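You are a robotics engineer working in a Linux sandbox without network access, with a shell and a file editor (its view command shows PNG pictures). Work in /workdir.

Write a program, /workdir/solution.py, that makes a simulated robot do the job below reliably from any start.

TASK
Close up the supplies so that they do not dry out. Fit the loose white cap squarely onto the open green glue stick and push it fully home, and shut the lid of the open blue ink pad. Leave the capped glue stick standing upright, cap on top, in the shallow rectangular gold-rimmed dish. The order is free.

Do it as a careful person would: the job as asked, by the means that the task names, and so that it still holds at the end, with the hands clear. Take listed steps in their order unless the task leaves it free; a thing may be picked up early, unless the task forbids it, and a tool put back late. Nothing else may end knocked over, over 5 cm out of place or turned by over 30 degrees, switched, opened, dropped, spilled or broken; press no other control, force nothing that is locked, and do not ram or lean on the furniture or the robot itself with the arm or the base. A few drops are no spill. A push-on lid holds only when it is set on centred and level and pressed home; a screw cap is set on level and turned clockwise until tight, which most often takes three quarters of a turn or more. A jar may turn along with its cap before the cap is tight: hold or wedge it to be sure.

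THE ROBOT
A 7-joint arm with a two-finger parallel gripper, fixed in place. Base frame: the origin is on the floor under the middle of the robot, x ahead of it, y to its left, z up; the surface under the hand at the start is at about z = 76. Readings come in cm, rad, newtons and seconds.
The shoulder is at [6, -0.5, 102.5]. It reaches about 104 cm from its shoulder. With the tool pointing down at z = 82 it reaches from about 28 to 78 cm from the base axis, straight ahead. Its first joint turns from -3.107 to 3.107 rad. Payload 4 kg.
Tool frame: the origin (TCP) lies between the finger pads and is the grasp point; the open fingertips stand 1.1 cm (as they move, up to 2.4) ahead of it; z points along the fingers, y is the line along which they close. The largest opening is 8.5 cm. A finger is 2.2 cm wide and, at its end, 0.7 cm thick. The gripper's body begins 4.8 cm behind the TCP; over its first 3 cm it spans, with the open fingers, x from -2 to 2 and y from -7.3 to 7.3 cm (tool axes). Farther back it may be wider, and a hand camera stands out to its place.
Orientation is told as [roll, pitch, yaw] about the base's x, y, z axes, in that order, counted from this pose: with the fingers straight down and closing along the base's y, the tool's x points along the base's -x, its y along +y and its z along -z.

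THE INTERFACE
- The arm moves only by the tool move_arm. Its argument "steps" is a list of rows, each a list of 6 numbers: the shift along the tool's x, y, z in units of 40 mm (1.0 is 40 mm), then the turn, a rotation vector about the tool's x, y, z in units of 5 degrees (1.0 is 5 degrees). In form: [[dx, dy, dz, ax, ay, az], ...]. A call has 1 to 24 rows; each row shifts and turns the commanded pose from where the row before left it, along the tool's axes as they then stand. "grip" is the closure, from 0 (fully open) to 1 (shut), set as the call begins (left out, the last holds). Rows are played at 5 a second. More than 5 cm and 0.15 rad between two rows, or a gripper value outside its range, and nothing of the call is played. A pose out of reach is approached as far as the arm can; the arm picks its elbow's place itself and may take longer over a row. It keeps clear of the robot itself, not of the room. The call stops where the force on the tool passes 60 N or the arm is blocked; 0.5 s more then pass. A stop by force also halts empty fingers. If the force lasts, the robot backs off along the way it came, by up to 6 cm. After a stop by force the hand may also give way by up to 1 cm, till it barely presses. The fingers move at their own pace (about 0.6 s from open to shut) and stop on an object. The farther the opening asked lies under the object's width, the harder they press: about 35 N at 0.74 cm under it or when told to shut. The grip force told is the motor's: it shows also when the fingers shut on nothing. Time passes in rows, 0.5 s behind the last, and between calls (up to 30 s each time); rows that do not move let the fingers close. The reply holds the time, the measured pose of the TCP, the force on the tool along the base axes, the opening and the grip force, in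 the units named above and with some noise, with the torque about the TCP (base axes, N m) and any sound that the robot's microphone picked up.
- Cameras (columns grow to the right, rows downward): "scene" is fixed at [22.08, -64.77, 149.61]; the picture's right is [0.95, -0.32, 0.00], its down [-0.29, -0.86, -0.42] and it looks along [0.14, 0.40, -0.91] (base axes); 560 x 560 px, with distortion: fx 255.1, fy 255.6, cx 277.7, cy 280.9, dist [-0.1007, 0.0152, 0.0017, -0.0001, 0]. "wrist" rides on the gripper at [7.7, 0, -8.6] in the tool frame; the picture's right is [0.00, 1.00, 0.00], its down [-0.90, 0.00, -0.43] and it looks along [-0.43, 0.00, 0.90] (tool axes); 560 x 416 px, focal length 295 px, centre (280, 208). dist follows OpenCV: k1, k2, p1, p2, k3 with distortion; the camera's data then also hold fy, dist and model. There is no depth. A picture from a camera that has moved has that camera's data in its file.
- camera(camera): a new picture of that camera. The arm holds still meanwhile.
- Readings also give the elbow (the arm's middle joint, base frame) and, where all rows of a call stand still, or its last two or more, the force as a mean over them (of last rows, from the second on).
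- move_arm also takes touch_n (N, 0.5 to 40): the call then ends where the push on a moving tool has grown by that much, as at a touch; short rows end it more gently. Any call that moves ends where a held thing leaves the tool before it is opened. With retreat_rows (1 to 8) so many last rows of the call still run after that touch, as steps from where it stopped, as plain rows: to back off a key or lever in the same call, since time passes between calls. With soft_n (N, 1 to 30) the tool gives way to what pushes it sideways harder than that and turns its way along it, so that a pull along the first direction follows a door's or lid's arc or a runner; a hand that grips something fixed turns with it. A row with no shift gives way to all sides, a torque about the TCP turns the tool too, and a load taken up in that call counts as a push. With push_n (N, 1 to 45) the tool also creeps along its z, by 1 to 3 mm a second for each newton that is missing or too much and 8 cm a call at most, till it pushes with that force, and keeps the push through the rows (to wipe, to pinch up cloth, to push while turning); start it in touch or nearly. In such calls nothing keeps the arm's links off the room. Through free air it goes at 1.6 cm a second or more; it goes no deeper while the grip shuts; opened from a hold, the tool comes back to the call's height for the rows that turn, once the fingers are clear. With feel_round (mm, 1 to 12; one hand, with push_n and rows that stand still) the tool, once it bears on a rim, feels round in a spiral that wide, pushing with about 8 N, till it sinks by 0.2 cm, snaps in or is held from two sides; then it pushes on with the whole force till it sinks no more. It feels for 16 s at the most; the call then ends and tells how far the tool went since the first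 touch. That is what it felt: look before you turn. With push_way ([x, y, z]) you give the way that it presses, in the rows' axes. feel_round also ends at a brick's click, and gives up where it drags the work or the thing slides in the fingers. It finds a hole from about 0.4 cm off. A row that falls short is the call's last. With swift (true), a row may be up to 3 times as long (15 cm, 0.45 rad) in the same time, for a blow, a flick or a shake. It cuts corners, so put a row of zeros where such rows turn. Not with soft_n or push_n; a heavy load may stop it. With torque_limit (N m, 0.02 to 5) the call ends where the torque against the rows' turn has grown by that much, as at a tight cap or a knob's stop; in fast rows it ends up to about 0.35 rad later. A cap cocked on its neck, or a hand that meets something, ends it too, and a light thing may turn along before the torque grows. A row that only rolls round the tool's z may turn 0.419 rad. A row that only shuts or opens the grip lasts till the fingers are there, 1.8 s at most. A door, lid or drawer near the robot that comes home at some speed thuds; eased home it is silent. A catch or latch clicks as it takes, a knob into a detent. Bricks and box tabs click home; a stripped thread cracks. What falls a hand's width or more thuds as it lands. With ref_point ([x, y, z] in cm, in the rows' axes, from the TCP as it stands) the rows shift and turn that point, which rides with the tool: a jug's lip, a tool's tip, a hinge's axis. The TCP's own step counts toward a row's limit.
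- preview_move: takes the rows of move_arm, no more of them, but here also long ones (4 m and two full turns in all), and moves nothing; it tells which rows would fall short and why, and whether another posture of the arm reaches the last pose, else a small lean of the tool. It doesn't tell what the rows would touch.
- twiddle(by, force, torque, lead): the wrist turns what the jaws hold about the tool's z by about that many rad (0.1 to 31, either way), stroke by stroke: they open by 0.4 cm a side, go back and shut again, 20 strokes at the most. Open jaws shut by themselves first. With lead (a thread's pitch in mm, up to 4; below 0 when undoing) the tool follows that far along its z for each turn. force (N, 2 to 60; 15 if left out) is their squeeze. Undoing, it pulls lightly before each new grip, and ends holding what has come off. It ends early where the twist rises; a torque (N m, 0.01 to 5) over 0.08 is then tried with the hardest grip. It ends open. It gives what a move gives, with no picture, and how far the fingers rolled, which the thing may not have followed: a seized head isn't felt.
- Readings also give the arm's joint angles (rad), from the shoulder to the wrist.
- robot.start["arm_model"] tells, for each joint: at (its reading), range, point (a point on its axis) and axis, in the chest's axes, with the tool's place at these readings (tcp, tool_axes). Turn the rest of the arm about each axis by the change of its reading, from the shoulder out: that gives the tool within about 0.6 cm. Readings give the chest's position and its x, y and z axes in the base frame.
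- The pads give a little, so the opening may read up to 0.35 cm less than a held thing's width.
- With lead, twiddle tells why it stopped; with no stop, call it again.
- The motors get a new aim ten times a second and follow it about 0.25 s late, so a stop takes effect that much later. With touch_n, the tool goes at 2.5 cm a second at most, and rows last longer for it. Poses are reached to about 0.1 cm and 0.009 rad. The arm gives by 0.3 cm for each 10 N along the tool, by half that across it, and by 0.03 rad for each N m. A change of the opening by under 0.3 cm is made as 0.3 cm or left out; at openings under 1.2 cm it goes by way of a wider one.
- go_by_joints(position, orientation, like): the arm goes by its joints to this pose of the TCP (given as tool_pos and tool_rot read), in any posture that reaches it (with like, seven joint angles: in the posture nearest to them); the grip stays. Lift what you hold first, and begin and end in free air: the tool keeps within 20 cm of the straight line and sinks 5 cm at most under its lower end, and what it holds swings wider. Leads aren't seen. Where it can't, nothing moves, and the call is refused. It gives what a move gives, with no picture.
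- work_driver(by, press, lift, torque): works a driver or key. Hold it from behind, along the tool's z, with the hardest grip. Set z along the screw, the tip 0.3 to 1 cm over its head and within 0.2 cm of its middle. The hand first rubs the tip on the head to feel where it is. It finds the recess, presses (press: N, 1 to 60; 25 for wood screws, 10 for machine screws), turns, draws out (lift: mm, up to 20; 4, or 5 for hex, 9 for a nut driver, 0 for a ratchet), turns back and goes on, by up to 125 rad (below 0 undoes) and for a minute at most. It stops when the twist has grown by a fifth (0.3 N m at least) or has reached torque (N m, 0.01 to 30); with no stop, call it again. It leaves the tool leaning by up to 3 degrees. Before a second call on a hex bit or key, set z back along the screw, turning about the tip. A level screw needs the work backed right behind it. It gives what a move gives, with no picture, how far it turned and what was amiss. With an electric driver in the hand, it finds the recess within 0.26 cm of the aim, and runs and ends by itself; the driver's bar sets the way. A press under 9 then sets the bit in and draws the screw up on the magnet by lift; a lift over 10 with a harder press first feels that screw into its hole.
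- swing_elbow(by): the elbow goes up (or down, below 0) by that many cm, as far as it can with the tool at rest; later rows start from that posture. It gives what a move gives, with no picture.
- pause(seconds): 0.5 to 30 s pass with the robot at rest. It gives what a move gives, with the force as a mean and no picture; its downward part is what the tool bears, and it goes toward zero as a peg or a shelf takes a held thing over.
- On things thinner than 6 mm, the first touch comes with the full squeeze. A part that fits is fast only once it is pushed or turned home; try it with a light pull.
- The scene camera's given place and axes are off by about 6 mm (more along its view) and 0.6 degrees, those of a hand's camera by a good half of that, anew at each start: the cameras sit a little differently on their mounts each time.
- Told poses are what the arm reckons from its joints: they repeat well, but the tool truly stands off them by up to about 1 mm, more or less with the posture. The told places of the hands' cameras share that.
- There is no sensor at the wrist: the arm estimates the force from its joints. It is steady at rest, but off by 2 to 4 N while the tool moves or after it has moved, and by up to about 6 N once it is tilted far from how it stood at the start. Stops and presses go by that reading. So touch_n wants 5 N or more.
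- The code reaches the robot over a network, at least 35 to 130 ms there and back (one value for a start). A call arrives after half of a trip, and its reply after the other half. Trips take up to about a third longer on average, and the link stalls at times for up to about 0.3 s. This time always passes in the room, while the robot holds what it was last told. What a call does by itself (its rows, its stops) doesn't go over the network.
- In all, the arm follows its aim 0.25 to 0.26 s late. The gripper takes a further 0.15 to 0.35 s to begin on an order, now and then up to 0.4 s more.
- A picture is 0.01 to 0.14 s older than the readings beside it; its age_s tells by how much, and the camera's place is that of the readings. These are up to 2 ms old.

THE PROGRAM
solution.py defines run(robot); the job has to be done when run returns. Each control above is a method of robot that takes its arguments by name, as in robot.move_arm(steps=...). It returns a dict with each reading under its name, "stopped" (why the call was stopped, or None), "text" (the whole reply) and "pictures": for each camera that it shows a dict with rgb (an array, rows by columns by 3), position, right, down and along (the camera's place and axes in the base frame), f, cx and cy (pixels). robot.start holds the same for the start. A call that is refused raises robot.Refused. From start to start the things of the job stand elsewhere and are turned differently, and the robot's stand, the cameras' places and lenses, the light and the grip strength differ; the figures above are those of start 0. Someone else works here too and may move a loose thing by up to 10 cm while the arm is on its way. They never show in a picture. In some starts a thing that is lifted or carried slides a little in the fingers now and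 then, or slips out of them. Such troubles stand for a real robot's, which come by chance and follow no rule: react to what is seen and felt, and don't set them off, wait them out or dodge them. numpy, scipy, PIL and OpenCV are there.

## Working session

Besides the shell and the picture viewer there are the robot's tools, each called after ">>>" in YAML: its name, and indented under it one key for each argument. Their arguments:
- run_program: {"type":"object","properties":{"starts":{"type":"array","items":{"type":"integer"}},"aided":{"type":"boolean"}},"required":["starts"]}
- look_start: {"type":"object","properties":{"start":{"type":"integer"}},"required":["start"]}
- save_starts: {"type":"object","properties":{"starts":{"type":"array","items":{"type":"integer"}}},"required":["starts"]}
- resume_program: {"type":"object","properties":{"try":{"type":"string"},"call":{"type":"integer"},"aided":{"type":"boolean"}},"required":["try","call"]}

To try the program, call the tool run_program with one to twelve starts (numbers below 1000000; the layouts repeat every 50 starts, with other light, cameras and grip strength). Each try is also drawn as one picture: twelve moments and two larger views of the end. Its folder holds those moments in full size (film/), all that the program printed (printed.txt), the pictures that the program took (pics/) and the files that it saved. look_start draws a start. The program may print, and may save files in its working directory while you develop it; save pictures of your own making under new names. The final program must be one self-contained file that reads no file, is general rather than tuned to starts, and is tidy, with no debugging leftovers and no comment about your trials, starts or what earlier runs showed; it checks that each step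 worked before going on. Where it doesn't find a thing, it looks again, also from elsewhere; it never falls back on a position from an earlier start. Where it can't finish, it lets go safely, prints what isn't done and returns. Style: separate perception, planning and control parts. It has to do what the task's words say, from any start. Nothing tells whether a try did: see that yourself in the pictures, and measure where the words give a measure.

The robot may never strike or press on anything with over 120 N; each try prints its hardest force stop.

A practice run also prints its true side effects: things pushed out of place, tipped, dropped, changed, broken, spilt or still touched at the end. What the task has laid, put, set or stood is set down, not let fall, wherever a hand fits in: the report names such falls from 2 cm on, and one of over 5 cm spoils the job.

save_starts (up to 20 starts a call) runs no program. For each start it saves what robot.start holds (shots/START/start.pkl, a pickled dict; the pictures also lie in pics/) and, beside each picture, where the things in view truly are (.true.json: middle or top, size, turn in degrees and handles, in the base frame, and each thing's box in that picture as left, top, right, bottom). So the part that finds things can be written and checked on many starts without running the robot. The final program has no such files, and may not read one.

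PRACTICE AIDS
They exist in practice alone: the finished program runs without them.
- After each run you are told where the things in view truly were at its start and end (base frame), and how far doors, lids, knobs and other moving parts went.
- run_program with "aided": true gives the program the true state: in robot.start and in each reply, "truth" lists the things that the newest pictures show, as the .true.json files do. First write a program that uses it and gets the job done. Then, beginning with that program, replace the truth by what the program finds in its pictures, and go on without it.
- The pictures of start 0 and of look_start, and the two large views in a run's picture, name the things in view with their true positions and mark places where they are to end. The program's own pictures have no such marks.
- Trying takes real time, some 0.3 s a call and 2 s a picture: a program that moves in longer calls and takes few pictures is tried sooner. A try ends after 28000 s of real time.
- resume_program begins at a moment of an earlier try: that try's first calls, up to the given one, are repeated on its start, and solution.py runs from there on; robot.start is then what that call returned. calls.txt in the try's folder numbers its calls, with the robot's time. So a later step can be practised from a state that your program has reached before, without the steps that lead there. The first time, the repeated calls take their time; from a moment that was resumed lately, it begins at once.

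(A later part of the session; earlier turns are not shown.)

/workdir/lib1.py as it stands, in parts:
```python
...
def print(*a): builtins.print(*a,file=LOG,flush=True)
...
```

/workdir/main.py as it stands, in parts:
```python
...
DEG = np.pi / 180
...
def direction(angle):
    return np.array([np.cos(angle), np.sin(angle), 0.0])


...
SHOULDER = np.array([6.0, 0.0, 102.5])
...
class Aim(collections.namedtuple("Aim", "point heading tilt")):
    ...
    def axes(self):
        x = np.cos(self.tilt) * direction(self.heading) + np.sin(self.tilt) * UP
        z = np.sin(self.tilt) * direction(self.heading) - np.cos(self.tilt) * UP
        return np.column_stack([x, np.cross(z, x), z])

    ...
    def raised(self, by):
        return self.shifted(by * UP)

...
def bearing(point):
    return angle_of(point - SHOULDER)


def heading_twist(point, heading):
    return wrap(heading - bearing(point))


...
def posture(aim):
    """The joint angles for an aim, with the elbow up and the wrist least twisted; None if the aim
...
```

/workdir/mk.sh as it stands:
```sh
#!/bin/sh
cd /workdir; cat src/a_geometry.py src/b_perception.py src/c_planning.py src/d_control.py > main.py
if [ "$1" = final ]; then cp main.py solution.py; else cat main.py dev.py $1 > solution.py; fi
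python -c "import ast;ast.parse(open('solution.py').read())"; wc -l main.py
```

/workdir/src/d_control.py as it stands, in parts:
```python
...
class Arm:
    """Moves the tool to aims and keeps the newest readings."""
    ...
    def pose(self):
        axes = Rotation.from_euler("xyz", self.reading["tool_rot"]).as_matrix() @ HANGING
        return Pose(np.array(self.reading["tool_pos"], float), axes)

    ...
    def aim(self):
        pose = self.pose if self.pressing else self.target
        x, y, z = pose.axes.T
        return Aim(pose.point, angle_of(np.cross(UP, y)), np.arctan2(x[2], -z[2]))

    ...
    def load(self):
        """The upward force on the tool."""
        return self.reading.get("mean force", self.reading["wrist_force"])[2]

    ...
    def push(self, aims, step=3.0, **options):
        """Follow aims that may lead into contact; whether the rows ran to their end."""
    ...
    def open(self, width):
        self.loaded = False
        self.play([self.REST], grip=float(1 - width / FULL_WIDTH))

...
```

```bash
cd /workdir; python - <<'E'
from PIL import Image
ims=[Image.open(f'runs/035_start248/film/{n}.png') for n in ('08_208s','09_234s','10_276s','11_309s')]
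w,h=ims[0].size; print(w,h)
S=Image.new('RGB',(2*w,2*h))
for i,m in enumerate(ims): S.paste(m,((i%2)*w,(i//2)*h))
S.save('v/a.png')
E
cat runs/035_start248/pics/155_wrist.json; echo; cat runs/035_start123441/printed.txt; cat runs/035_start123441/calls.txt | tr '\n' ';'
```

```text
640 400
{"position": [50.97, 10.72, 104.54], "right": [0.2267, -0.974, 0.0043], "down": [-0.9477, -0.2195, 0.2319], "along": [-0.2249, -0.0567, -0.9727], "f": 295.3, "cx": 280.0, "cy": 208.0, "age_s": 0.039}
Setback: what was held has slipped out.
Setback: the fingers met something on their way to the stick.
Done.
1 7.1 s go_by_joints;2 8.1 s move_arm;3 8.2 s preview_move;4 9.4 s move_arm;5 9.6 s camera;6 9.7 s preview_move;7 13.3 s move_arm;8 13.5 s camera;9 13.6 s preview_move;10 16.8 s move_arm;11 17.0 s camera;12 22.6 s preview_move;13 28.1 s move_arm;14 28.2 s camera;15 58.3 s preview_move;16 61.0 s move_arm;17 61.1 s camera;18 63.7 s move_arm;19 68.2 s go_by_joints;20 69.3 s move_arm;21 71.3 s move_arm;22 75.9 s move_arm;23 76.1 s camera;24 79.7 s move_arm;25 86.1 s move_arm;26 87.4 s move_arm;27 89.1 s move_arm;28 90.3 s move_arm;29 91.9 s move_arm;30 92.1 s preview_move;31 95.3 s move_arm;32 95.5 s camera;33 96.3 s preview_move;34 98.3 s move_arm;35 98.5 s camera;36 100.5 s preview_move;37 104.8 s move_arm;38 105.0 s camera;39 109.0 s preview_move;40 112.8 s move_arm;41 113.0 s camera;42 117.2 s move_arm;43 119.2 s go_by_joints;44 120.3 s move_arm;45 121.7 s move_arm;46 127.3 s move_arm;47 127.4 s camera;48 130.2 s move_arm;49 130.3 s camera;50 133.1 s move_arm;51 134.6 s move_arm;52 135.6 s move_arm;53 135.8 s preview_move;54 139.4 s move_arm;55 139.5 s camera;56 142.5 s move_arm;57 142.6 s camera;58 146.9 s move_arm;59 148.6 s move_arm;60 149.8 s move_arm;61 151.0 s move_arm;62 152.2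 s move_arm;63 154.7 s move_arm;64 154.8 s camera;65 156.8 s preview_move;66 158.0 s move_arm;67 158.1 s camera;68 163.3 s move_arm;69 164.5 s move_arm;70 164.7 s camera;71 168.4 s move_arm;72 169.7 s move_arm;73 171.7 s move_arm;74 171.8 s preview_move;75 174.3 s move_arm;76 174.5 s camera;77 177.0 s move_arm;78 179.0 s go_by_joints;79 180.0 s move_arm;80 181.2 s move_arm;81 187.2 s move_arm;82 187.3 s camera;83 190.1 s move_arm;84 190.2 s camera;85 193.1 s move_arm;86 194.8 s move_arm;87 195.8 s move_arm;88 196.0 s preview_move;89 199.3 s move_arm;90 200.6 s move_arm;91 201.8 s move_arm;92 203.4 s move_arm;93 203.6 s preview_move;94 205.8 s move_arm;95 205.9 s camera;96 207.7 s preview_move;97 210.7 s move_arm;98 210.8 s camera;99 215.3 s move_arm;100 216.5 s go_by_joints;101 217.5 s move_arm;102 218.6 s move_arm;103 224.2 s move_arm;104 224.3 s camera;105 227.2 s move_arm;106 227.3 s camera;107 229.9 s move_arm;108 231.1 s move_arm;109 231.9 s move_arm;110 233.6 s move_arm;111 233.7 s preview_move;112 238.1 s move_arm;113 238.3 s camera;114 239.9 s preview_move;115 243.7 s move_arm;116 243.9 s camera;117 247.1 s move_arm;118 250.4 s go_by_joints;119 251.4 s move_arm;120 253.0 s move_arm;121 258.7 s move_arm;122 258.9 s camera;123 261.7 s move_arm;124 261.8 s camera;125 264.6 s move_arm;126 266.3 s move_arm;127 267.3 s move_arm;128 267.5 s preview_move;129 273.0 s move_arm;130 275.2 s move_arm;131 277.8 s move_arm;132 277.9 s camera;133 282.7 s move_arm;134 283.9 s move_arm;135 285.5 s move_arm;136 286.7 s move_arm;137 288.7 s move_arm;138 288.9 s preview_move;139 292.1 s move_arm;140 292.2 s camera;141 294.1 s preview_move;142 297.9 s move_arm;143 298.1 s camera;144 301.1 s move_arm;145 306.2 s go_by_joints;146 307.2 s move_arm;147 308.6 s move_arm;148 314.4 s move_arm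;149 314.6 s camera;150 317.4 s move_arm;151 317.5 s camera;152 320.3 s move_arm;153 322.3 s move_arm;154 323.3 s move_arm;155 323.5 s preview_move;156 329.1 s move_arm;157 330.6 s move_arm;158 333.1 s move_arm;159 333.2 s camera;160 341.0 s move_arm;161 342.2 s move_arm;162 342.3 s camera;163 345.4 s move_arm;164 346.9 s move_arm;165 348.9 s move_arm;166 349.0 s preview_move;167 351.7 s move_arm;168 351.8 s camera;169 354.0 s move_arm;170 356.3 s go_by_joints;171 357.3 s move_arm;172 358.5 s move_arm;173 364.5 s move_arm;174 364.6 s camera;175 367.4 s move_arm;176 367.5 s camera;177 370.3 s move_arm;178 372.3 s move_arm;179 373.3 s move_arm;180 373.5 s preview_move;181 378.9 s move_arm;182 379.8 s move_arm;183 379.9 s camera;184 382.3 s preview_move;185 385.4 s move_arm;186 387.7 s move_arm;187 387.8 s camera;188 389.8 s preview_move;189 391.1 s move_arm;190 391.2 s camera;191 395.8 s move_arm;192 397.0 s move_arm;193 397.2 s camera;194 399.9 s move_arm;195 401.1 s move_arm;196 402.9 s move_arm;197 403.0 s preview_move;198 405.5 s move_arm;199 405.6 s camera;200 410.7 s preview_move;201 411.7 s move_arm;202 414.2 s move_arm;203 414.3 s camera;
```

View /workdir/v/a.png

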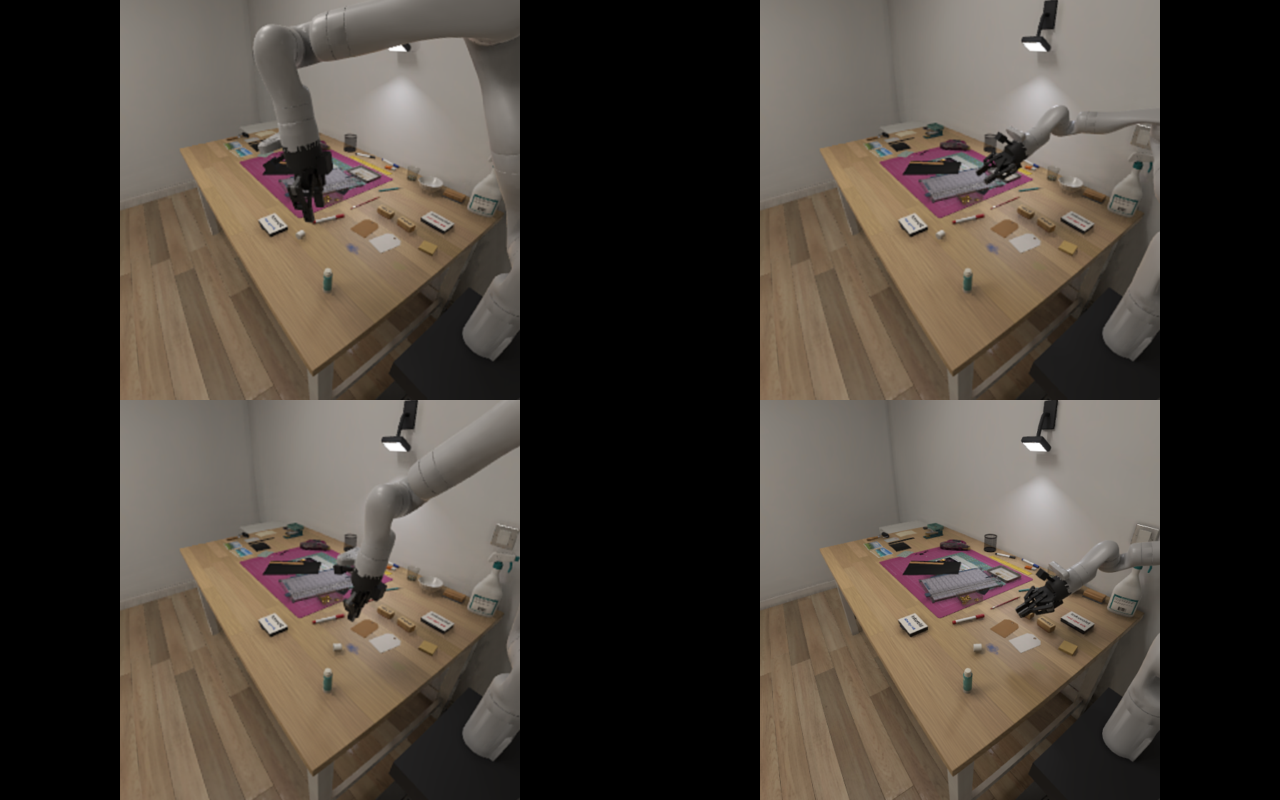

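View /workdir/runs/035_start123441/film.png

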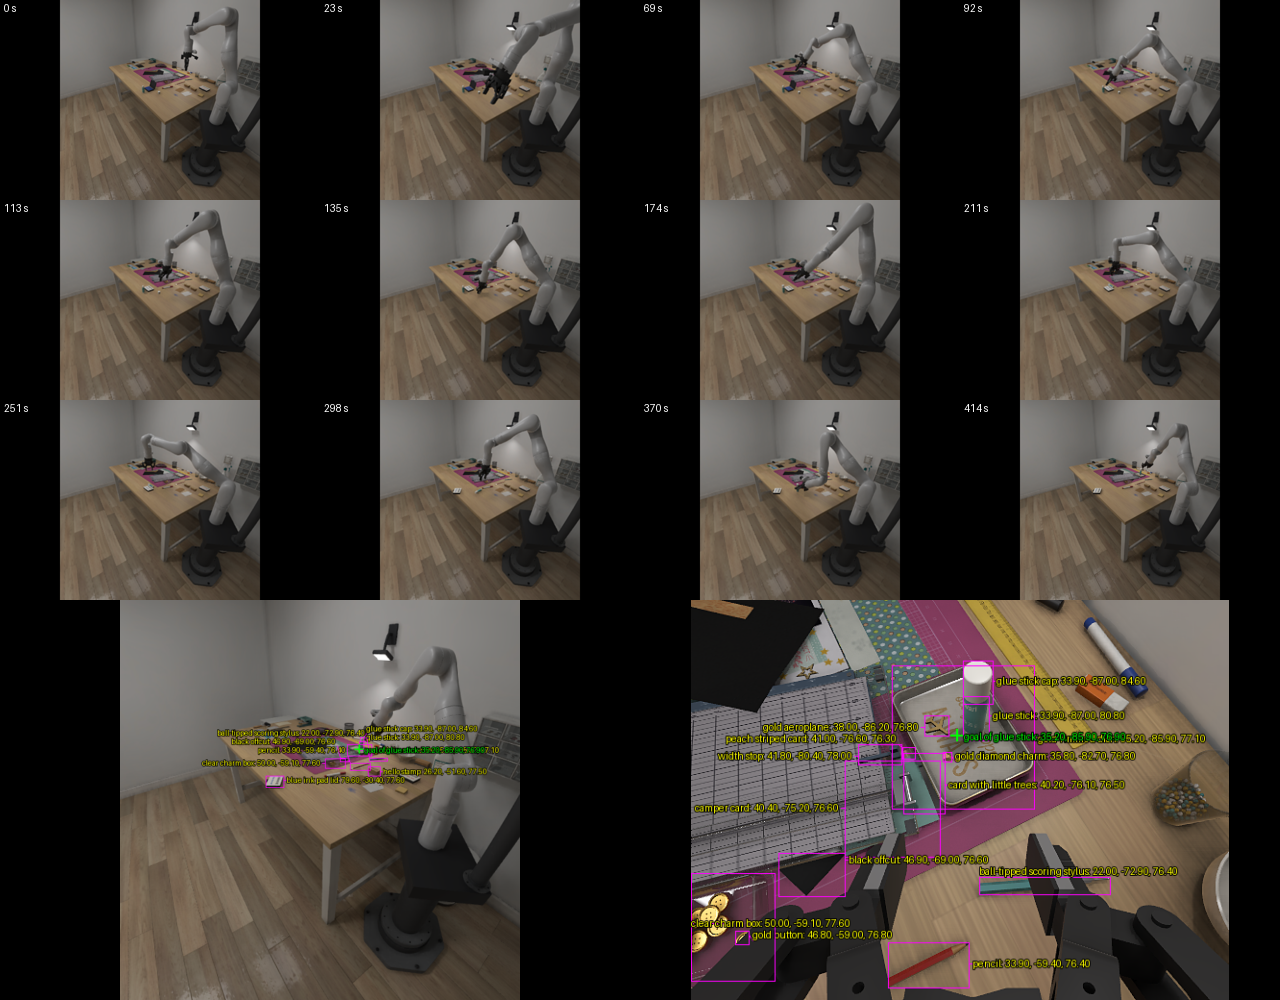

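```bash
cd /workdir; cat sheet.py; ls runs/035_start123441/pics | grep png | tr '\n' ' '; python sheet.py 035_start123441 15
```

```text
import glob,cv2,numpy as np,os,sys
run=sys.argv[1]; a=int(sys.argv[2]) if len(sys.argv)>2 else 0
fs=sorted(glob.glob('runs/%s/pics/*_wrist.png'%run))
ims=[]
for f in fs[a:a+40]:
    im=cv2.resize(cv2.imread(f)[:,70:490],(180,178),interpolation=cv2.INTER_AREA)
    n=int(os.path.basename(f)[:3]); cv2.putText(im,str(n),(3,14),0,.5,(0,255,255),1); ims.append(im)
while len(ims)%8: ims.append(np.zeros_like(ims[0]))
cv2.imwrite('v/sheet.png',np.vstack([np.hstack(ims[i:i+8]) for i in range(0,len(ims),8)])); print(len(fs))
000_scene.png 000_wrist.png 006_wrist.png 010_wrist.png 013_wrist.png 018_wrist.png 022_wrist.png 031_wrist.png 042_wrist.png 046_wrist.png 050_wrist.png 054_wrist.png 062_wrist.png 064_wrist.png 071_wrist.png 074_wrist.png 082_wrist.png 085_wrist.png 089_wrist.png 096_wrist.png 103_wrist.png 105_wrist.png 117_wrist.png 121_wrist.png 128_wrist.png 130_wrist.png 138_wrist.png 141_wrist.png 148_wrist.png 150_wrist.png 159_wrist.png 168_wrist.png 172_wrist.png 179_wrist.png 181_wrist.png 190_wrist.png 193_wrist.png 200_wrist.png 206_wrist.png 208_wrist.png 216_wrist.png 220_wrist.png 224_wrist.png 227_wrist.png 233_wrist.png 238_wrist.png 45
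```

View /workdir/v/sheet.png

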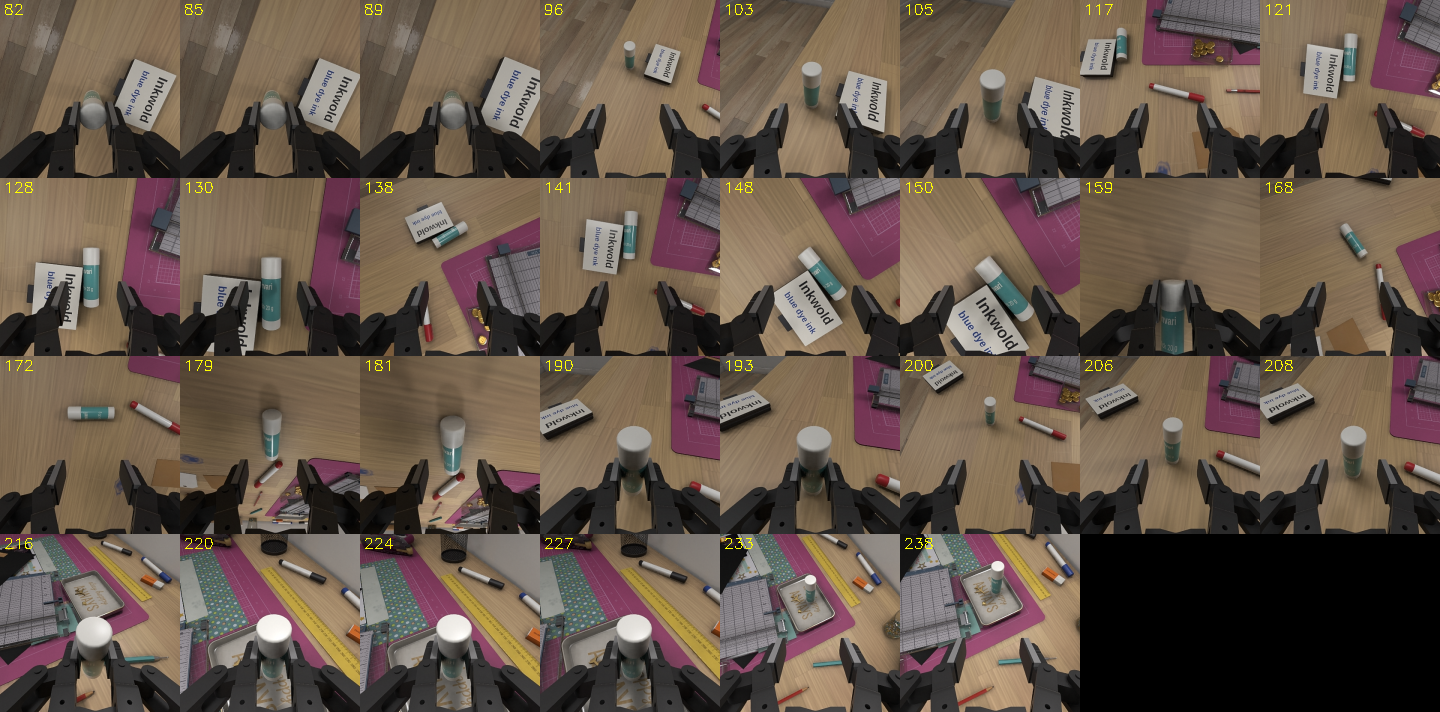

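```bash
cd /workdir; cat > elb.py <<'E'
import glob,re,numpy as np,sys
S=np.array([6,0,102.5])
rows=[]
for f in sorted(glob.glob('runs/%s*/log.txt'%(sys.argv[1] if len(sys.argv)>1 else '02'))):
    step=''
    prev=None
    for l in open(f):
        if l.startswith('>'): step=l.strip()
        m=re.match(r"\s+#(\d+) (\w+) n=(\d+).*?(\[[^\]]*\]) F .* q (\[[^\]]*\])",l)
        if m:
            q=np.array(eval(m.group(5))); p=np.array(eval(m.group(4)))
            el=S+42.1*np.array([np.sin(q[1])*np.cos(q[0]),np.sin(q[1])*np.sin(q[0]),np.cos(q[1])])
            rows.append((f,int(m.group(1)),m.group(2),step,p,q,el,prev)); prev=q
print(len(rows))
# swivel: angle of the arm plane from vertical
def swivel(q):
    from scipy.spatial.transform import Rotation as R
    R1=R.from_rotvec([0,0,q[0]])*R.from_rotvec([0,q[1],0]); u=R1.apply([0,0,1])
    out=[]
    for s in (1,-1):
        f=(R1*R.from_rotvec([0,0,s*q[2]])*R.from_rotvec([0,q[3],0])).apply([0,0,1])
        out.append(42.1*u+31.4*f)
    w=out[0]; n=np.cross(u,w); n/=np.linalg.norm(n)
    return np.degrees(np.arcsin(n[2]/np.hypot(*(w/np.linalg.norm(w))[:2]).clip(1e-6)))
sw=np.array([swivel(r[5]) for r in rows])
print(np.percentile(abs(sw),[50,90,99,100]))
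for r,s in zip(rows,sw):
    if abs(s)>45 and (r[7] is None or abs(swivel(r[7]))<=45): print(r[0][5:-8],r[1],r[2],r[3],r[4],r[5],r[6].round(0),round(s), r[7])
E
python elb.py 02 | tail -40; python elb.py 03 | tail
```

```text
024_start16 365 move > locate stick [ 39.89  12.32 106.03] [-0.9  0.6 -1.9  1.9  0.7  1.3 -0.8] [ 21. -19. 137.] -51 [-0.3  0.4 -1.8  1.9  0.6  1.2 -0.6]
024_start16 456 move > locate stick [ 49.79 -22.67 106.74] [-1.6  0.6 -1.7  1.9  1.   1.  -0.9] [  5. -24. 137.] -48 [-0.5  0.4 -1.9  2.   0.9  0.7 -0.8]
024_start16 470 move > locate stick [ 39.9   12.34 106.  ] [-0.9  0.6 -1.9  1.9  0.8  1.3 -0.8] [ 21. -19. 137.] -51 [-0.3  0.5 -1.9  1.9  0.6  1.2 -0.7]
024_start16 577 move > examine stick [ 39.81  12.32 106.05] [-0.9  0.6 -1.9  1.9  0.7  1.3 -0.8] [ 21. -19. 137.] -51 [-0.3  0.5 -1.9  1.9  0.6  1.2 -0.6]
024_start16 740 move > examine stick [ 34.79 -69.36  93.95] [-1.   1.2  1.   0.4  2.2 -1.6 -3. ] [ 27. -33. 118.] 55 [-0.6  0.7  0.9  1.9  1.3 -0.5 -1.5]
024_start16 750 move > examine stick [ 49.57  20.31 112.01] [ 1.9  0.6  2.1  2.   2.  -1.  -2.1] [ -2.  22. 137.] 52 [ 1.6  0.3  2.1  2.   2.3 -0.7 -2.3]
024_start16 848 move > examine stick [ 34.75 -69.37  93.96] [-1.   1.2  1.1  0.4  2.2 -1.6 -3. ] [ 27. -33. 118.] 60 [-0.6  0.7  0.9  1.9  1.3 -0.5 -1.5]
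024_start16 860 move > locate stick [ 37.99 -70.35  88.95] [-0.6  1.1  1.   1.7  0.7 -0.7 -1.3] [ 37. -21. 122.] 49 [-0.7  1.   0.9  1.3  1.8 -0.6 -2.3]
024_start16 874 move > locate stick [ 24.02  31.1  105.9 ] [ 2.3  0.7  2.1  1.9  2.4 -1.5 -2.2] [-12.  20. 135.] 63 [ 1.8  0.4  1.6  1.9  2.4 -0.8 -2.4]
024_start16 903 move > examine stick [ 34.74 -69.4   93.98] [-1.   1.2  1.2  0.4  2.  -1.6 -2.9] [ 27. -33. 118.] 66 [-0.5  0.8  1.1  1.9  1.3 -0.6 -1.6]
024_start16 914 move > examine stick [ 49.48  20.33 112.04] [ 1.9  0.6  2.1  2.   2.  -1.  -2.1] [ -2.  22. 137.] 52 [ 1.5  0.4  2.1  2.   2.2 -0.7 -2.3]
024_start16 972 move > examine stick [ 34.62 -69.45  93.92] [-1.   1.2  1.2  0.4  2.1 -1.6 -2.9] [ 27. -33. 118.] 66 [-0.5  0.7  1.1  1.9  1.3 -0.6 -1.6]
024_start16 978 move > examine stick [ 36.47 -77.14  92.95] [-0.8  1.1  1.   1.2  1.7 -0.7 -2.3] [ 32. -27. 122.] 50 [-1.4  1.1  0.8  0.7  1.8 -1.6 -1.5]
024_start16 989 move > examine stick [ 49.52  20.24 111.89] [ 1.8  0.6  2.1  2.   2.  -1.  -2.1] [  1.  23. 137.] 52 [ 1.5  0.4  2.1  2.   2.2 -0.7 -2.2]
024_start16 996 move > examine stick [ 46.76 -28.72 105.91] [ 0.5  0.6  1.8  1.9  2.2 -1.  -2.2] [ 27.  11. 137.] 50 [ 0.7  0.5  1.8  1.9  2.2 -1.  -2.2]
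024_start16 1051 move > examine stick [ 34.73 -69.37  94.05] [-1.   1.2  1.1  0.4  2.2 -1.5 -2.9] [ 27. -33. 118.] 60 [-0.6  0.7  0.9  1.9  1.3 -0.5 -1.6]
024_start16 1077 move > locate stick [ 24.01  31.17 105.98] [ 2.3  0.7  2.1  1.9  2.3 -1.5 -2.2] [-12.  20. 135.] 63 [ 1.8  0.4  1.6  1.9  2.4 -0.8 -2.4]
024_start16 1105 move > examine stick [ 34.65 -69.46  94.  ] [-1.   1.2  1.2  0.4  2.1 -1.6 -2.9] [ 27. -33. 118.] 66 [-0.5  0.8  1.1  1.9  1.3 -0.6 -1.6]
024_start16 1115 move > examine stick [ 49.5   20.3  111.77] [ 1.9  0.6  2.1  2.   2.  -1.  -2.1] [ -2.  22. 137.] 52 [ 1.5  0.4  2.1  2.   2.2 -0.7 -2.2]
024_start16 1179 move > examine stick [ 53.29  -8.25 112.03] [ 1.2  0.6  2.1  2.   2.  -1.1 -2. ] [ 15.  22. 137.] 52 [ 0.3  0.4  2.1  2.   2.2 -0.7 -2.2]
024_start16 1254 move > examine stick [ 43.16 -79.06  93.18] [-0.8  1.2  1.1  0.9  1.7 -0.8 -2.5] [ 33. -28. 118.] 58 [ 0.8  0.4  2.1  2.   2.1 -0.8 -2.2]
024_start16 1269 move > locate stick [ 23.91  31.14 106.05] [ 2.3  0.7  2.2  1.9  2.3 -1.5 -2.2] [-12.  20. 135.] 65 [ 1.8  0.5  1.7  1.9  2.2 -0.9 -2.3]
024_start16 1296 move > examine stick [ 34.6  -69.49  94.04] [-1.   1.2  1.2  0.4  2.1 -1.6 -2.9] [ 27. -33. 118.] 66 [-0.5  0.7  1.1  1.9  1.3 -0.6 -1.6]
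024_start16 1306 move > examine stick [ 49.45  20.3  112.  ] [ 1.9  0.6  2.1  2.   2.  -1.  -2.1] [ -2.  22. 137.] 52 [ 1.5  0.3  2.1  2.   2.3 -0.7 -2.3]
024_start16 1313 move > examine stick [ 46.76 -28.66 106.1 ] [ 0.6  0.6  1.8  1.9  2.2 -1.  -2.3] [ 26.  13. 137.] 50 [ 0.7  0.5  1.8  1.9  2.2 -1.  -2.2]
024_start16 1342 move > examine stick [ 34.44 -69.17  94.06] [-1.   1.2  1.2  0.5  2.1 -1.6 -2.9] [ 27. -33. 118.] 65 [-0.5  0.6  1.1  1.9  1.5 -0.6 -1.7]
024_start16 1354 move > examine stick [ 39.97 -65.53  94.05] [-0.8  1.1  1.2  0.6  2.1 -1.5 -2.9] [ 32. -27. 122.] 63 [-1.4  1.   0.8  0.6  1.8 -1.6 -1.6]
025_start27 95 move > locate stick [58.85  7.   96.12] [-0.8  0.9 -1.2  1.5  0.2  0.9  1.1] [ 29. -24. 129.] -51 [ 0.6  0.6 -0.   2.3 -0.6 -0.9  0.1]
025_start31 128 move > locate stick [ 61.58 -11.59  92.99] [-1.2  1.2 -1.4  1.5  0.7  0.9  0.7] [ 20. -37. 118.] -70 [ 0.5  1.2  0.7  1.   0.   1.3 -1.8]
025_start31 146 move > lower_onto [64.74 -7.01 87.37] [ 1.   1.3  1.3  2.1  0.2 -0.3 -1.6] [ 28.  34. 114.] 68 [-0.3  1.   0.   1.2 -0.5  1.1 -1.1]
025_start32 117 move > lower_onto [68.68 -5.25 86.71] [ 0.7  1.1  1.   1.2 -0.3  1.  -1.2] [ 35.  24. 122.] 50 [-0.5  1.2 -0.   0.7 -0.1  0.9  0.4]
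025_start34 201 move > examine [61.99 -6.72 94.86] [-0.8  1.  -1.5  1.4  1.2  1.4 -0.8] [ 31. -25. 125.] -68 [-0.7  0.2 -0.7  2.4  2.6  0.3 -2.6]
027_start34 58 move > lower_onto [ 83.3  -34.05  82.01] [-0.4  1.4 -0.1  0.   0.2  1.3  2.9] [ 44. -16. 110.] 62 [-0.4  1.2 -0.   0.6  0.2  0.8  2.8]
028_start34 53 move > lower_onto [65.68 10.86 84.71] [ 1.   1.1  1.   1.5 -0.2  0.8 -1.2] [ 26.  32. 122.] 49 [-0.4  1.2  0.1  0.9  0.2  0.4 -0.3]
029_start36 138 move > lower_onto [ 34.56 -86.89  84.46] [-0.8  1.4  0.8  0.7  0.1  0.4 -1.1] [ 35. -30. 110.] 45 [-0.8  1.3  0.8  0.7  0.1  0.5 -1.1]
029_start38 126 move > examine [ 26.55 -66.32  94.12] [-0.9  1.   1.1  0.9  2.2 -1.4 -2.7] [ 28. -28. 125.] 54 [-0.5  0.5  0.9  2.1  1.1 -0.5 -1.3]
029_start38 166 move > lower_onto [ 55.32 -32.43  87.27] [ 0.6  1.3  1.3  2.1  0.3 -0.3 -1.6] [ 39.  23. 114.] 68 [-1.3  1.  -0.   1.1 -0.4  1.1 -1.1]
029_start39 117 move > lower_onto [ 68.58 -11.13  84.72] [ 0.8  1.3  1.4  1.6 -1.1  0.7 -0.3] [ 34.  29. 114.] 73 [-0.6  1.3 -0.1  0.6 -0.4  0.7  0.8]
029_start39 146 move > lower_onto [64.76 -6.95 87.35] [ 1.   1.3  1.3  2.1  0.2 -0.3 -1.5] [ 28.  34. 114.] 68 [-0.4  1.  -0.   1.1 -0.4  1.1 -1.1]
029_start45 157 move > lower_onto [67.34  6.86 86.2 ] [-0.9  1.3 -1.2  1.6  0.3  0.5  1.2] [ 31. -32. 114.] -64 [-0.6  1.1 -0.1  1.1 -0.3  0.3  0.6]
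215
[4.47569451e-15 1.37139465e+01 8.70128770e+01 8.96717521e+01]
031_start204 77 move > lower_onto [61.98 14.34 89.2 ] [-0.7  1.3 -1.2  1.4  0.1  0.9  1.5] [ 37. -26. 114.] -64 [ 0.3  0.8 -0.   1.7  0.   1.1 -0. ]
031_start204 98 move > examine [52.37 27.41 89.01] [ 1.7  1.5  1.6  1.5 -0.6  1.  -1.2] [  1.  42. 105.] 89 [ 0.3  0.5  0.1  1.6 -0.   0.9  0. ]
031_start204 194 move > examine [51.66 27.68 89.07] [ 1.7  1.6  1.7  1.6 -0.7  1.1 -1.1] [  1.  42. 101.] 83 [ 0.5  0.5  0.3  1.6 -0.2  0.9  0.2]
```

```bash
cd /workdir; python - <<'E'
import pickle,glob
f=sorted(glob.glob('shots/*/start.pkl'))[0]
d=pickle.load(open(f,'rb'))
print(d['arm_model']); print(d['text'][:1500])
E
grep -n "^[A-Z_, ]* = " src/a_geometry.py src/b_perception.py | cut -c1-170; cat sc_drop.py sc_lib.py sc_dish.py
```

```text
{'at': [-0.01396, 0.22235, 0.34592, 1.53746, -0.07557, 1.39522, -2.77595], 'range': [[-3.05433, 3.05433], [-2.19911, 2.19911], [-3.05433, 3.05433], [0.03491, 2.53073], [-3.05433, 3.05433], [-2.04204, 2.04204], [-3.05433, 3.05433]], 'point': [[6.0, 0.0, -12.84], [5.99, -0.54, 0.0], [10.62, -1.24, 20.52], [15.48, -0.71, 40.99], [34.87, -7.44, 37.3], [44.61, -11.15, 35.45], [44.61, -11.14, 18.7]], 'axis': [[0.0, 0.0, 1.0], [0.0139, 0.9999, 0.0], [-0.2205, 0.0031, -0.9754], [0.3438, 0.9361, -0.0748], [-0.9196, 0.3517, 0.1749], [0.3572, 0.934, -0.0005], [0.0004, 0.0003, 1.0]], 'slides': [False, False, False, False, False, False, False], 'tcp': [44.61, -11.15, 4.5], 'tool_axes': [[-1.0, -0.0004, 0.0004], [-0.0004, 1.0, -0.0003], [-0.0004, -0.0003, -1.0]]}
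time_s: 0.0
tool_pos: [44.6, -11.14, 106.98]
tool_rot: [0.0, 0.0, 0.0]
wrist_force: [0.0, 0.0, 0.0]
moment: [0.0, 0.0, 0.0]
width: 8.52
finger_force: 0.0
joint angles: [-0.014, 0.222, 0.346, 1.538, -0.075, 1.395, -2.777]
elbow: [15.51, -0.71, 143.49]
chest position: [-0.0, 0.01, 102.48]
chest axes: [[1.0, 0.0, 0.0], [0.0, 1.0, 0.0], [0.0, 0.0, 1.0]]
src/a_geometry.py:18:UP = np.array([0.0, 0.0, 1.0])
src/a_geometry.py:19:FLAT = np.array([1.0, 1.0, 0.0])
src/a_geometry.py:20:DEG = np.pi / 180
src/a_geometry.py:21:TABLE_Z = 76.0
src/a_geometry.py:106:CAP_LENGTH = 2.7
src/a_geometry.py:107:CAP_SEAT = 6.65  # height of the cap's mouth on the stick when it is home
src/a_geometry.py:108:GLUE_TOP = 8.3
src/a_geometry.py:109:KNOB_LENGTH = 0.95
src/a_geometry.py:110:CAP_SHELL = Part(corners([rod(1.29, 0.0, 2.48), rod(1.09, 2.48, CAP_LENGTH)]), "white")
src/a_geometry.py:111:CAP = [CAP_SHELL, rod(1.0, 0.0, 0.0, "dim")]  # the mouth shows as a dim disc
src/a_geometry.py:112:BARREL = [rod(1.22, 0.0, KNOB_LENGTH, "white"), rod(1.25, KNOB_LENGTH, CAP_SEAT, "green")]
src/a_geometry.py:113:OPEN_STICK = BARREL + [rod(1.03, CAP_SEAT, 7.7, "white"), rod(0.9, 7.7, GLUE_TOP, "white")]
src/a_geometry.py:114:CAPPED_STICK = BARREL + moved([CAP_SHELL], Pose(CAP_SEAT * UP, np.eye(3)))
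src/a_geometry.py:117:HINGE = np.array([0.0, -3.8, 1.0])
src/a_geometry.py:118:LID_ANGLE = 110 * DEG
src/a_geometry.py:119:LID_THICKNESS = 0.85
src/a_geometry.py:120:LID = [block((-5.2, 5.2), (0.1, 7.5), (0.0, LID_THICKNESS), "black")]
src/a_geometry.py:121:OPEN_PAD = [block((-5.0, 5.0), (-3.5, 3.5), (0.0, 1.0), "black"),
src/a_geometry.py:124:SHUT_PAD = [block((-5.15, 5.15), (-3.7, 3.7), (1.8, 1.85), "white")]
src/a_geometry.py:126:DISH_FLOOR, DISH_RIM = 0.6, 2.0
src/a_geometry.py:127:DISH = [prism(oblong(15.7, 11.1, 1.9), DISH_RIM - 0.1, DISH_RIM, "white")]
src/a_geometry.py:128:DISH_ROOM = np.array([5.8, 3.5])  # how far from the dish's middle the stick stands flat
src/b_perception.py:38:MODELS = {
src/b_perception.py:46:UNKNOWN = 0.5  # the share of every colour where the picture shows nothing
src/b_perception.py:47:LEAST_QUALITY = {"stick": 0.36, "cap": 0.42, "pad": 0.33, "dish": 0.47}
src/b_perception.py:48:FAINT = 0.6  # this share of it is worth a closer look, and enough for a thing at its known place
src/b_perception.py:424:    CELL = 0.5
src/b_perception.py:425:    CORNER = np.array([-30.0, -100.0])

# ---- practice scenario: let the held thing fall once ----
def scenario(spy):
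    rng = np.random.default_rng(int(spy.start['pictures']['wrist']['rgb'].sum()))
    state = dict(armed=False, done=False, phase=PHASES[int(rng.integers(len(PHASES)))], share=rng.uniform(.25, .8))
    L('PLAN', state); builtins.print('drop in', state['phase'])
    f = getattr(Job, state['phase'])
    def g(self, *a):
        state['armed'] = True
        try: return f(self, *a)
        finally: state['armed'] = False
    setattr(Job, state['phase'], g)
    play = Arm.play
    def play2(self, rows, **o):
        if state['armed'] and not state['done'] and self.loaded and len(rows) >= 7 and 'touch_n' not in o:
            state['done'] = True; k = min(max(4, int(state['share'] * len(rows))), 23); L('DROP')
            play(self, rows[:k]); play(self, rows[k:k + 2], grip=0.6); play(self, [self.REST] * 3, grip=0.8)
            self.target = self.pose; return False
        return play(self, rows, **o)
    Arm.play = play2

# ---- practice scenarios ----
def true_thing(job, name, shape, axis):
    t = job.robot.truth[TN[name]]; axis = np.array(axis, float)
    x = np.cross(UP, axis) if abs(axis[2]) < .5 else np.array([1., 0, 0]); R = np.column_stack([x, np.cross(axis, x), axis])
    half = 1.35 if name == 'cap' else 4.15
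    return Thing(shape, Pose(np.array(t['centre']) - half * axis, R), 1.0)
def blind_pick(job, name, thing, heading, tilt, point=None):
    grasp = Aim(thing.middle if point is None else point, heading, tilt * DEG).backed(TIP_GRASP)
    job.travel(grasp.backed(8.0), GRASP_WIDTH, True); job.arm.move([grasp], 1.0)
    tool = job.arm.pose; job.arm.grasp(); job.hold(name, held_by(tool, thing))
def blind_put(job, place):
    aim = placing(job.held, place); job.travel(aim.raised(2.0)); job.arm.push([aim.raised(-0.1)], 0.3, touch_n=6); job.let_go()

# ---- practice scenario: let the stick fall over the dish ----
def scenario(spy):
    rng = np.random.default_rng(int(spy.start['pictures']['wrist']['rgb'].sum()))
    state = dict(done=False)
    f = Job.lower_onto
    def g(self, place):
        if not state['done'] and self.held_name == 'stick' and 'dish' in self.seen and in_dish(place.point, self.seen['dish']):
            state['done'] = True
            aim = placing(self.held, place).raised(rng.uniform(4, 6)); back = rng.uniform(1, 9) * direction(aim.heading + rng.uniform(-.8, .8))
            self.travel(aim.shifted(-back)); L('DROP')
            rows = self.arm.rows([aim._replace(tilt=aim.tilt - .2)], 2.5, .12)
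            self.arm.play(rows, grip=0.6); self.arm.play([Arm.REST] * 3, grip=0.8); self.arm.target = self.arm.pose; self.arm.push([])
        return f(self, place)
    Job.lower_onto = g
```

```bash
cd /workdir; sed -n 415,490p src/b_perception.py; sed -n 1,200p src/a_geometry.py | sed -n 18,200p; grep -l "finds no way" runs/*/log.txt runs/*/printed.txt | head
```

```text
    return places


def in_dish(point, dish, margin=0.6):
    return np.all(abs((point - dish.pose.point) @ dish.pose.axes)[:2] < DISH_ROOM + margin)


class TableMap:
    """Where the table was bare when it was last seen."""
    CELL = 0.5
    CORNER = np.array([-30.0, -100.0])

    def __init__(self):
        xs, ys = np.meshgrid(np.arange(260), np.arange(400))
        self.points = np.dstack([self.CORNER + self.CELL * np.dstack([xs, ys]),
                                 np.full(xs.shape, TABLE_Z)])
        self.bare = np.zeros(xs.shape, np.float32)

    def update(self, view):
        pixels = view.project(self.points)
        seen = (sample(view.visible, pixels) > 0.99) & (apart(self.points, view.camera.point) < 35)
        self.bare[seen] = sample(view.colours["wood"], pixels)[seen]

    def vacate(self, point):
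        self.bare[apart(self.points, point) < 3.5] = 1.0

    def clutter(self, points):
        """The share of these points that are not over bare table."""
        return 1 - sample(self.bare, (points[:, :2] - self.CORNER) / self.CELL).mean()

    def free_places(self, anchors):
        """Bare places and the room round each. Lying between the anchors, they are on the table."""
        room = self.CELL * cv2.distanceTransform(
            np.uint8(cv2.medianBlur(self.bare, 3) > 0.5), cv2.DIST_L2, 3)
        between = np.zeros(room.shape, np.uint8)
        cells = np.int32((np.array(anchors)[:, :2] - self.CORNER) / self.CELL)
        cv2.fillConvexPoly(between, cv2.convexHull(cells), 1)
        free = ((between > 0) & (room > 2.5))[::4, ::4]
        return self.points[::4, ::4][free], room[::4, ::4][free]


UP = np.array([0.0, 0.0, 1.0])
FLAT = np.array([1.0, 1.0, 0.0])
DEG = np.pi / 180
TABLE_Z = 76.0

Pose = collections.namedtuple("Pose", "point axes")
Part = collections.namedtuple("Part", "points colour")  # a convex body; a shape is a list of parts


def turn(vector):
    return Rotation.from_rotvec(vector).as_matrix()


def rotation_between(start, end):
    """The rotation vector, in the start's axes, that leads to the end's axes."""
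    return Rotation.from_matrix(start.axes.T @ end.axes).as_rotvec()


def compose(outer, inner):
    return Pose(outer.point + outer.axes @ inner.point, outer.axes @ inner.axes)


def inverse(pose):
    return Pose(-pose.axes.T @ pose.point, pose.axes.T)


def direction(angle):
    return np.array([np.cos(angle), np.sin(angle), 0.0])


def angle_of(vector):
    return np.arctan2(vector[1], vector[0])


def wrap(angle):
    return (angle + np.pi) % (2 * np.pi) - np.pi


def apart(first, second):
    """The distance as seen from above."""
    return np.linalg.norm((first - second)[..., :2], axis=-1)


def ramp(value, low, high):
    return np.clip((value - low) / (high - low), 0.0, 1.0)


def grid(*ranges):
    return np.array(list(itertools.product(*ranges)), float)


def oblong(length, width, corner):
    """Points round a rectangle with rounded corners that is centred on the origin."""
    angles = np.linspace(0.0, np.pi / 2, 9)
    quarter = np.column_stack([length / 2 - corner * (1 - np.cos(angles)),
                               width / 2 - corner * (1 - np.sin(angles))])
    return np.vstack([quarter * signs for signs in ((1, 1), (-1, 1), (-1, -1), (1, -1))])


def prism(outline, low, high, colour=None):
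    return Part(np.array([[x, y, z] for z in (low, high) for x, y in outline]), colour)


def rod(radius, low, high, colour=None):
    return prism(oblong(2 * radius, 2 * radius, radius), low, high, colour)


def block(xs, ys, zs, colour=None):
    return Part(grid(xs, ys, zs), colour)


def moved(shape, pose):
    return [Part(pose.point + part.points @ pose.axes.T, part.colour) for part in shape]


def corners(shape):
    return np.vstack([part.points for part in shape])


def middle(shape, pose):
    points = corners(shape)
    return pose.point + pose.axes @ (points.min(axis=0) + points.max(axis=0)) / 2


# ------------------------------------------------------------------------------------------------
# Shapes. A thing's origin is the middle of its underside as it stands, with z upward.
# ------------------------------------------------------------------------------------------------

CAP_LENGTH = 2.7
CAP_SEAT = 6.65  # height of the cap's mouth on the stick when it is home
GLUE_TOP = 8.3
KNOB_LENGTH = 0.95
CAP_SHELL = Part(corners([rod(1.29, 0.0, 2.48), rod(1.09, 2.48, CAP_LENGTH)]), "white")
CAP = [CAP_SHELL, rod(1.0, 0.0, 0.0, "dim")]  # the mouth shows as a dim disc
BARREL = [rod(1.22, 0.0, KNOB_LENGTH, "white"), rod(1.25, KNOB_LENGTH, CAP_SEAT, "green")]
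OPEN_STICK = BARREL + [rod(1.03, CAP_SEAT, 7.7, "white"), rod(0.9, 7.7, GLUE_TOP, "white")]
CAPPED_STICK = BARREL + moved([CAP_SHELL], Pose(CAP_SEAT * UP, np.eye(3)))

# The pad's hinge runs along its x, and the lid comes down toward its +y.
HINGE = np.array([0.0, -3.8, 1.0])
LID_ANGLE = 110 * DEG
LID_THICKNESS = 0.85
LID = [block((-5.2, 5.2), (0.1, 7.5), (0.0, LID_THICKNESS), "black")]
OPEN_PAD = [block((-5.0, 5.0), (-3.5, 3.5), (0.0, 1.0), "black"),
            block((-4.5, 4.5), (-3.0, 3.0), (1.2, 1.3), "blue"),
            *moved(LID, Pose(HINGE, turn([LID_ANGLE, 0.0, 0.0])))]
SHUT_PAD = [block((-5.15, 5.15), (-3.7, 3.7), (1.8, 1.85), "white")]

DISH_FLOOR, DISH_RIM = 0.6, 2.0
DISH = [prism(oblong(15.7, 11.1, 1.9), DISH_RIM - 0.1, DISH_RIM, "white")]
DISH_ROOM = np.array([5.8, 3.5])  # how far from the dish's middle the stick stands flat


def finger_reach(width):
    """How far the fingertips stand ahead of the TCP; they swing forward as they close."""
    return 1.1 + 0.95 * (np.sqrt(5.7 ** 2 - (width / 2 - 0.52) ** 2) - 4.3)


def hand_shape(width):
    """The gripper in the tool frame: exact finger pads, and rough colourless hulls of the rest."""
    tip, gap = finger_reach(width), width / 2
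    pad = [(x, y, tip - 3.68 + max(z, 0.0))
           for x, z in oblong(2.2, 7.36, 0.5) for y in (gap, gap + 0.65)]
    back = [(1.1, gap + 0.75, tip - 0.4), (0.6, gap + 1.5, tip - 0.6), (1.9, gap + 1.9, tip - 4.2),
            (-1.2, gap + 0.2, tip - 3.68), (-1.2, gap, tip - 5.0), (1.9, gap + 1.0, tip - 6.0)]
    links = [(x, y, z) for x in (-2.0, 2.0) for y, z in
             ((gap + 0.5, tip - 4.2), (gap + 3.3, tip - 5.0), (0.9, -7.0), (7.5, -7.0))]
    fingers = [Part(np.array(points) * [1, side, 1], colour) for side in (-1, 1)
               for points, colour in ((pad, "black"), (back, None), (links, None))]
    return fingers + [block((-2.2, 2.2), (-4.5, 4.5), (-8.0, -5.4))]
```

```bash
cd /workdir; grep -n "class Thing" -A32 src/b_perception.py; sed -n 36,48p src/b_perception.py; cat ed.py
cat > sc_elb.py <<'E'

def scenario(spy):
    arm = Arm(spy)
    def show(t):
        r = arm.reading; w = arm.pose.point - 31 * arm.pose.axes[:, 2]
        builtins.print(t, r['tool_pos'], r['tool_rot'], 'q', np.round(r['joint angles'], 2).tolist(), 'el', r['elbow'], 'F', r['wrist_force'], 'aside %.1f' % ((np.array(r['elbow']) - SHOULDER) @ direction(bearing(w) + np.pi / 2)), r['stopped'], 't', r['time_s'])
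    show('start'); a = arm.aim
    builtins.print('aim', a.point, a.heading / DEG, a.tilt / DEG, heading_twist(a.point, a.heading) / DEG, np.round(posture(a) or [], 2))
    for by in (15, 40, 40):
        try: arm.reading = spy.swing_elbow(by=by); show('swing %d' % by); builtins.print(arm.reading['text'][-200:])
        except spy.Refused as e: builtins.print('refused', e)
    arm.target = arm.pose
    arm.push([]); show('rest')
    arm.push([arm.aim.raised(8)]); show('up')
    arm.push([arm.aim.raised(-8)]); show('down')
    raise SystemError
E
./mk.sh sc_elb.py
```

```text
8:class Thing(collections.namedtuple("Thing", "shape pose quality")):
9-    """A shape as it was seen. The quality runs from 0 to 1."""
10-
11-    @property
12-    def middle(self):
13-        return middle(self.shape, self.pose)
14-
15-    @property
16-    def axis(self):
17-        return self.pose.axes[:, 2]
18-
19-    @property
20-    def upright(self):
21-        return self.axis[2] > 0.9
22-
23-    @property
24-    def lying(self):
25-        return abs(self.axis[2]) < 0.9
26-
27-    @property
28-    def parts(self):
29-        return moved(self.shape, self.pose)
30-
31-
32-def rests(count, lean=0.0, height=0.0, span=2 * np.pi):
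33-    """Ways in which a shape may rest on a level surface, spread over its turns about z."""
34-    return [Pose(height * UP, turn(yaw * UP) @ turn([0.0, lean, 0.0]))
35-            for yaw in np.arange(count) * span / count]
36-
37-
38-MODELS = {
39-    "stick": [Model(shape, "green", ways) for shape in (OPEN_STICK, CAPPED_STICK)
40-              for ways in (rests(1), rests(20, np.pi / 2, 1.27))],


MODELS = {
    "stick": [Model(shape, "green", ways) for shape in (OPEN_STICK, CAPPED_STICK)
              for ways in (rests(1), rests(20, np.pi / 2, 1.27))],
    "cap": [Model(CAP, "white", ways)
            for ways in (rests(1), rests(12, np.pi / 2, 1.29), rests(1, np.pi, CAP_LENGTH))],
    "pad": [Model(OPEN_PAD, "blue", rests(16))],
    "dish": [Model(DISH, "white", rests(10, span=np.pi))],
}
UNKNOWN = 0.5  # the share of every colour where the picture shows nothing
LEAST_QUALITY = {"stick": 0.36, "cap": 0.42, "pad": 0.33, "dish": 0.47}
FAINT = 0.6  # this share of it is worth a closer look, and enough for a thing at its known place
class F:
    def __init__(s,p): s.p='/workdir/src/'+p; s.s=open(s.p).read()
    def rep(s,a,b):
        assert s.s.count(a)==1,(s.s.count(a),a); s.s=s.s.replace(a,b); return s
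    def between(s,a,b,new):
        assert s.s.count(a)==1,(s.s.count(a),a); i=s.s.index(a); j=s.s.index(b,i+1); s.s=s.s[:i]+new+s.s[j:]; return s
    def __enter__(s): return s
    def __exit__(s,t,*a):
        if t is None: open(s.p,'w').write(s.s)
G,P,C,D='a_geometry.py','b_perception.py','c_planning.py','d_control.py'
1631 main.py
```

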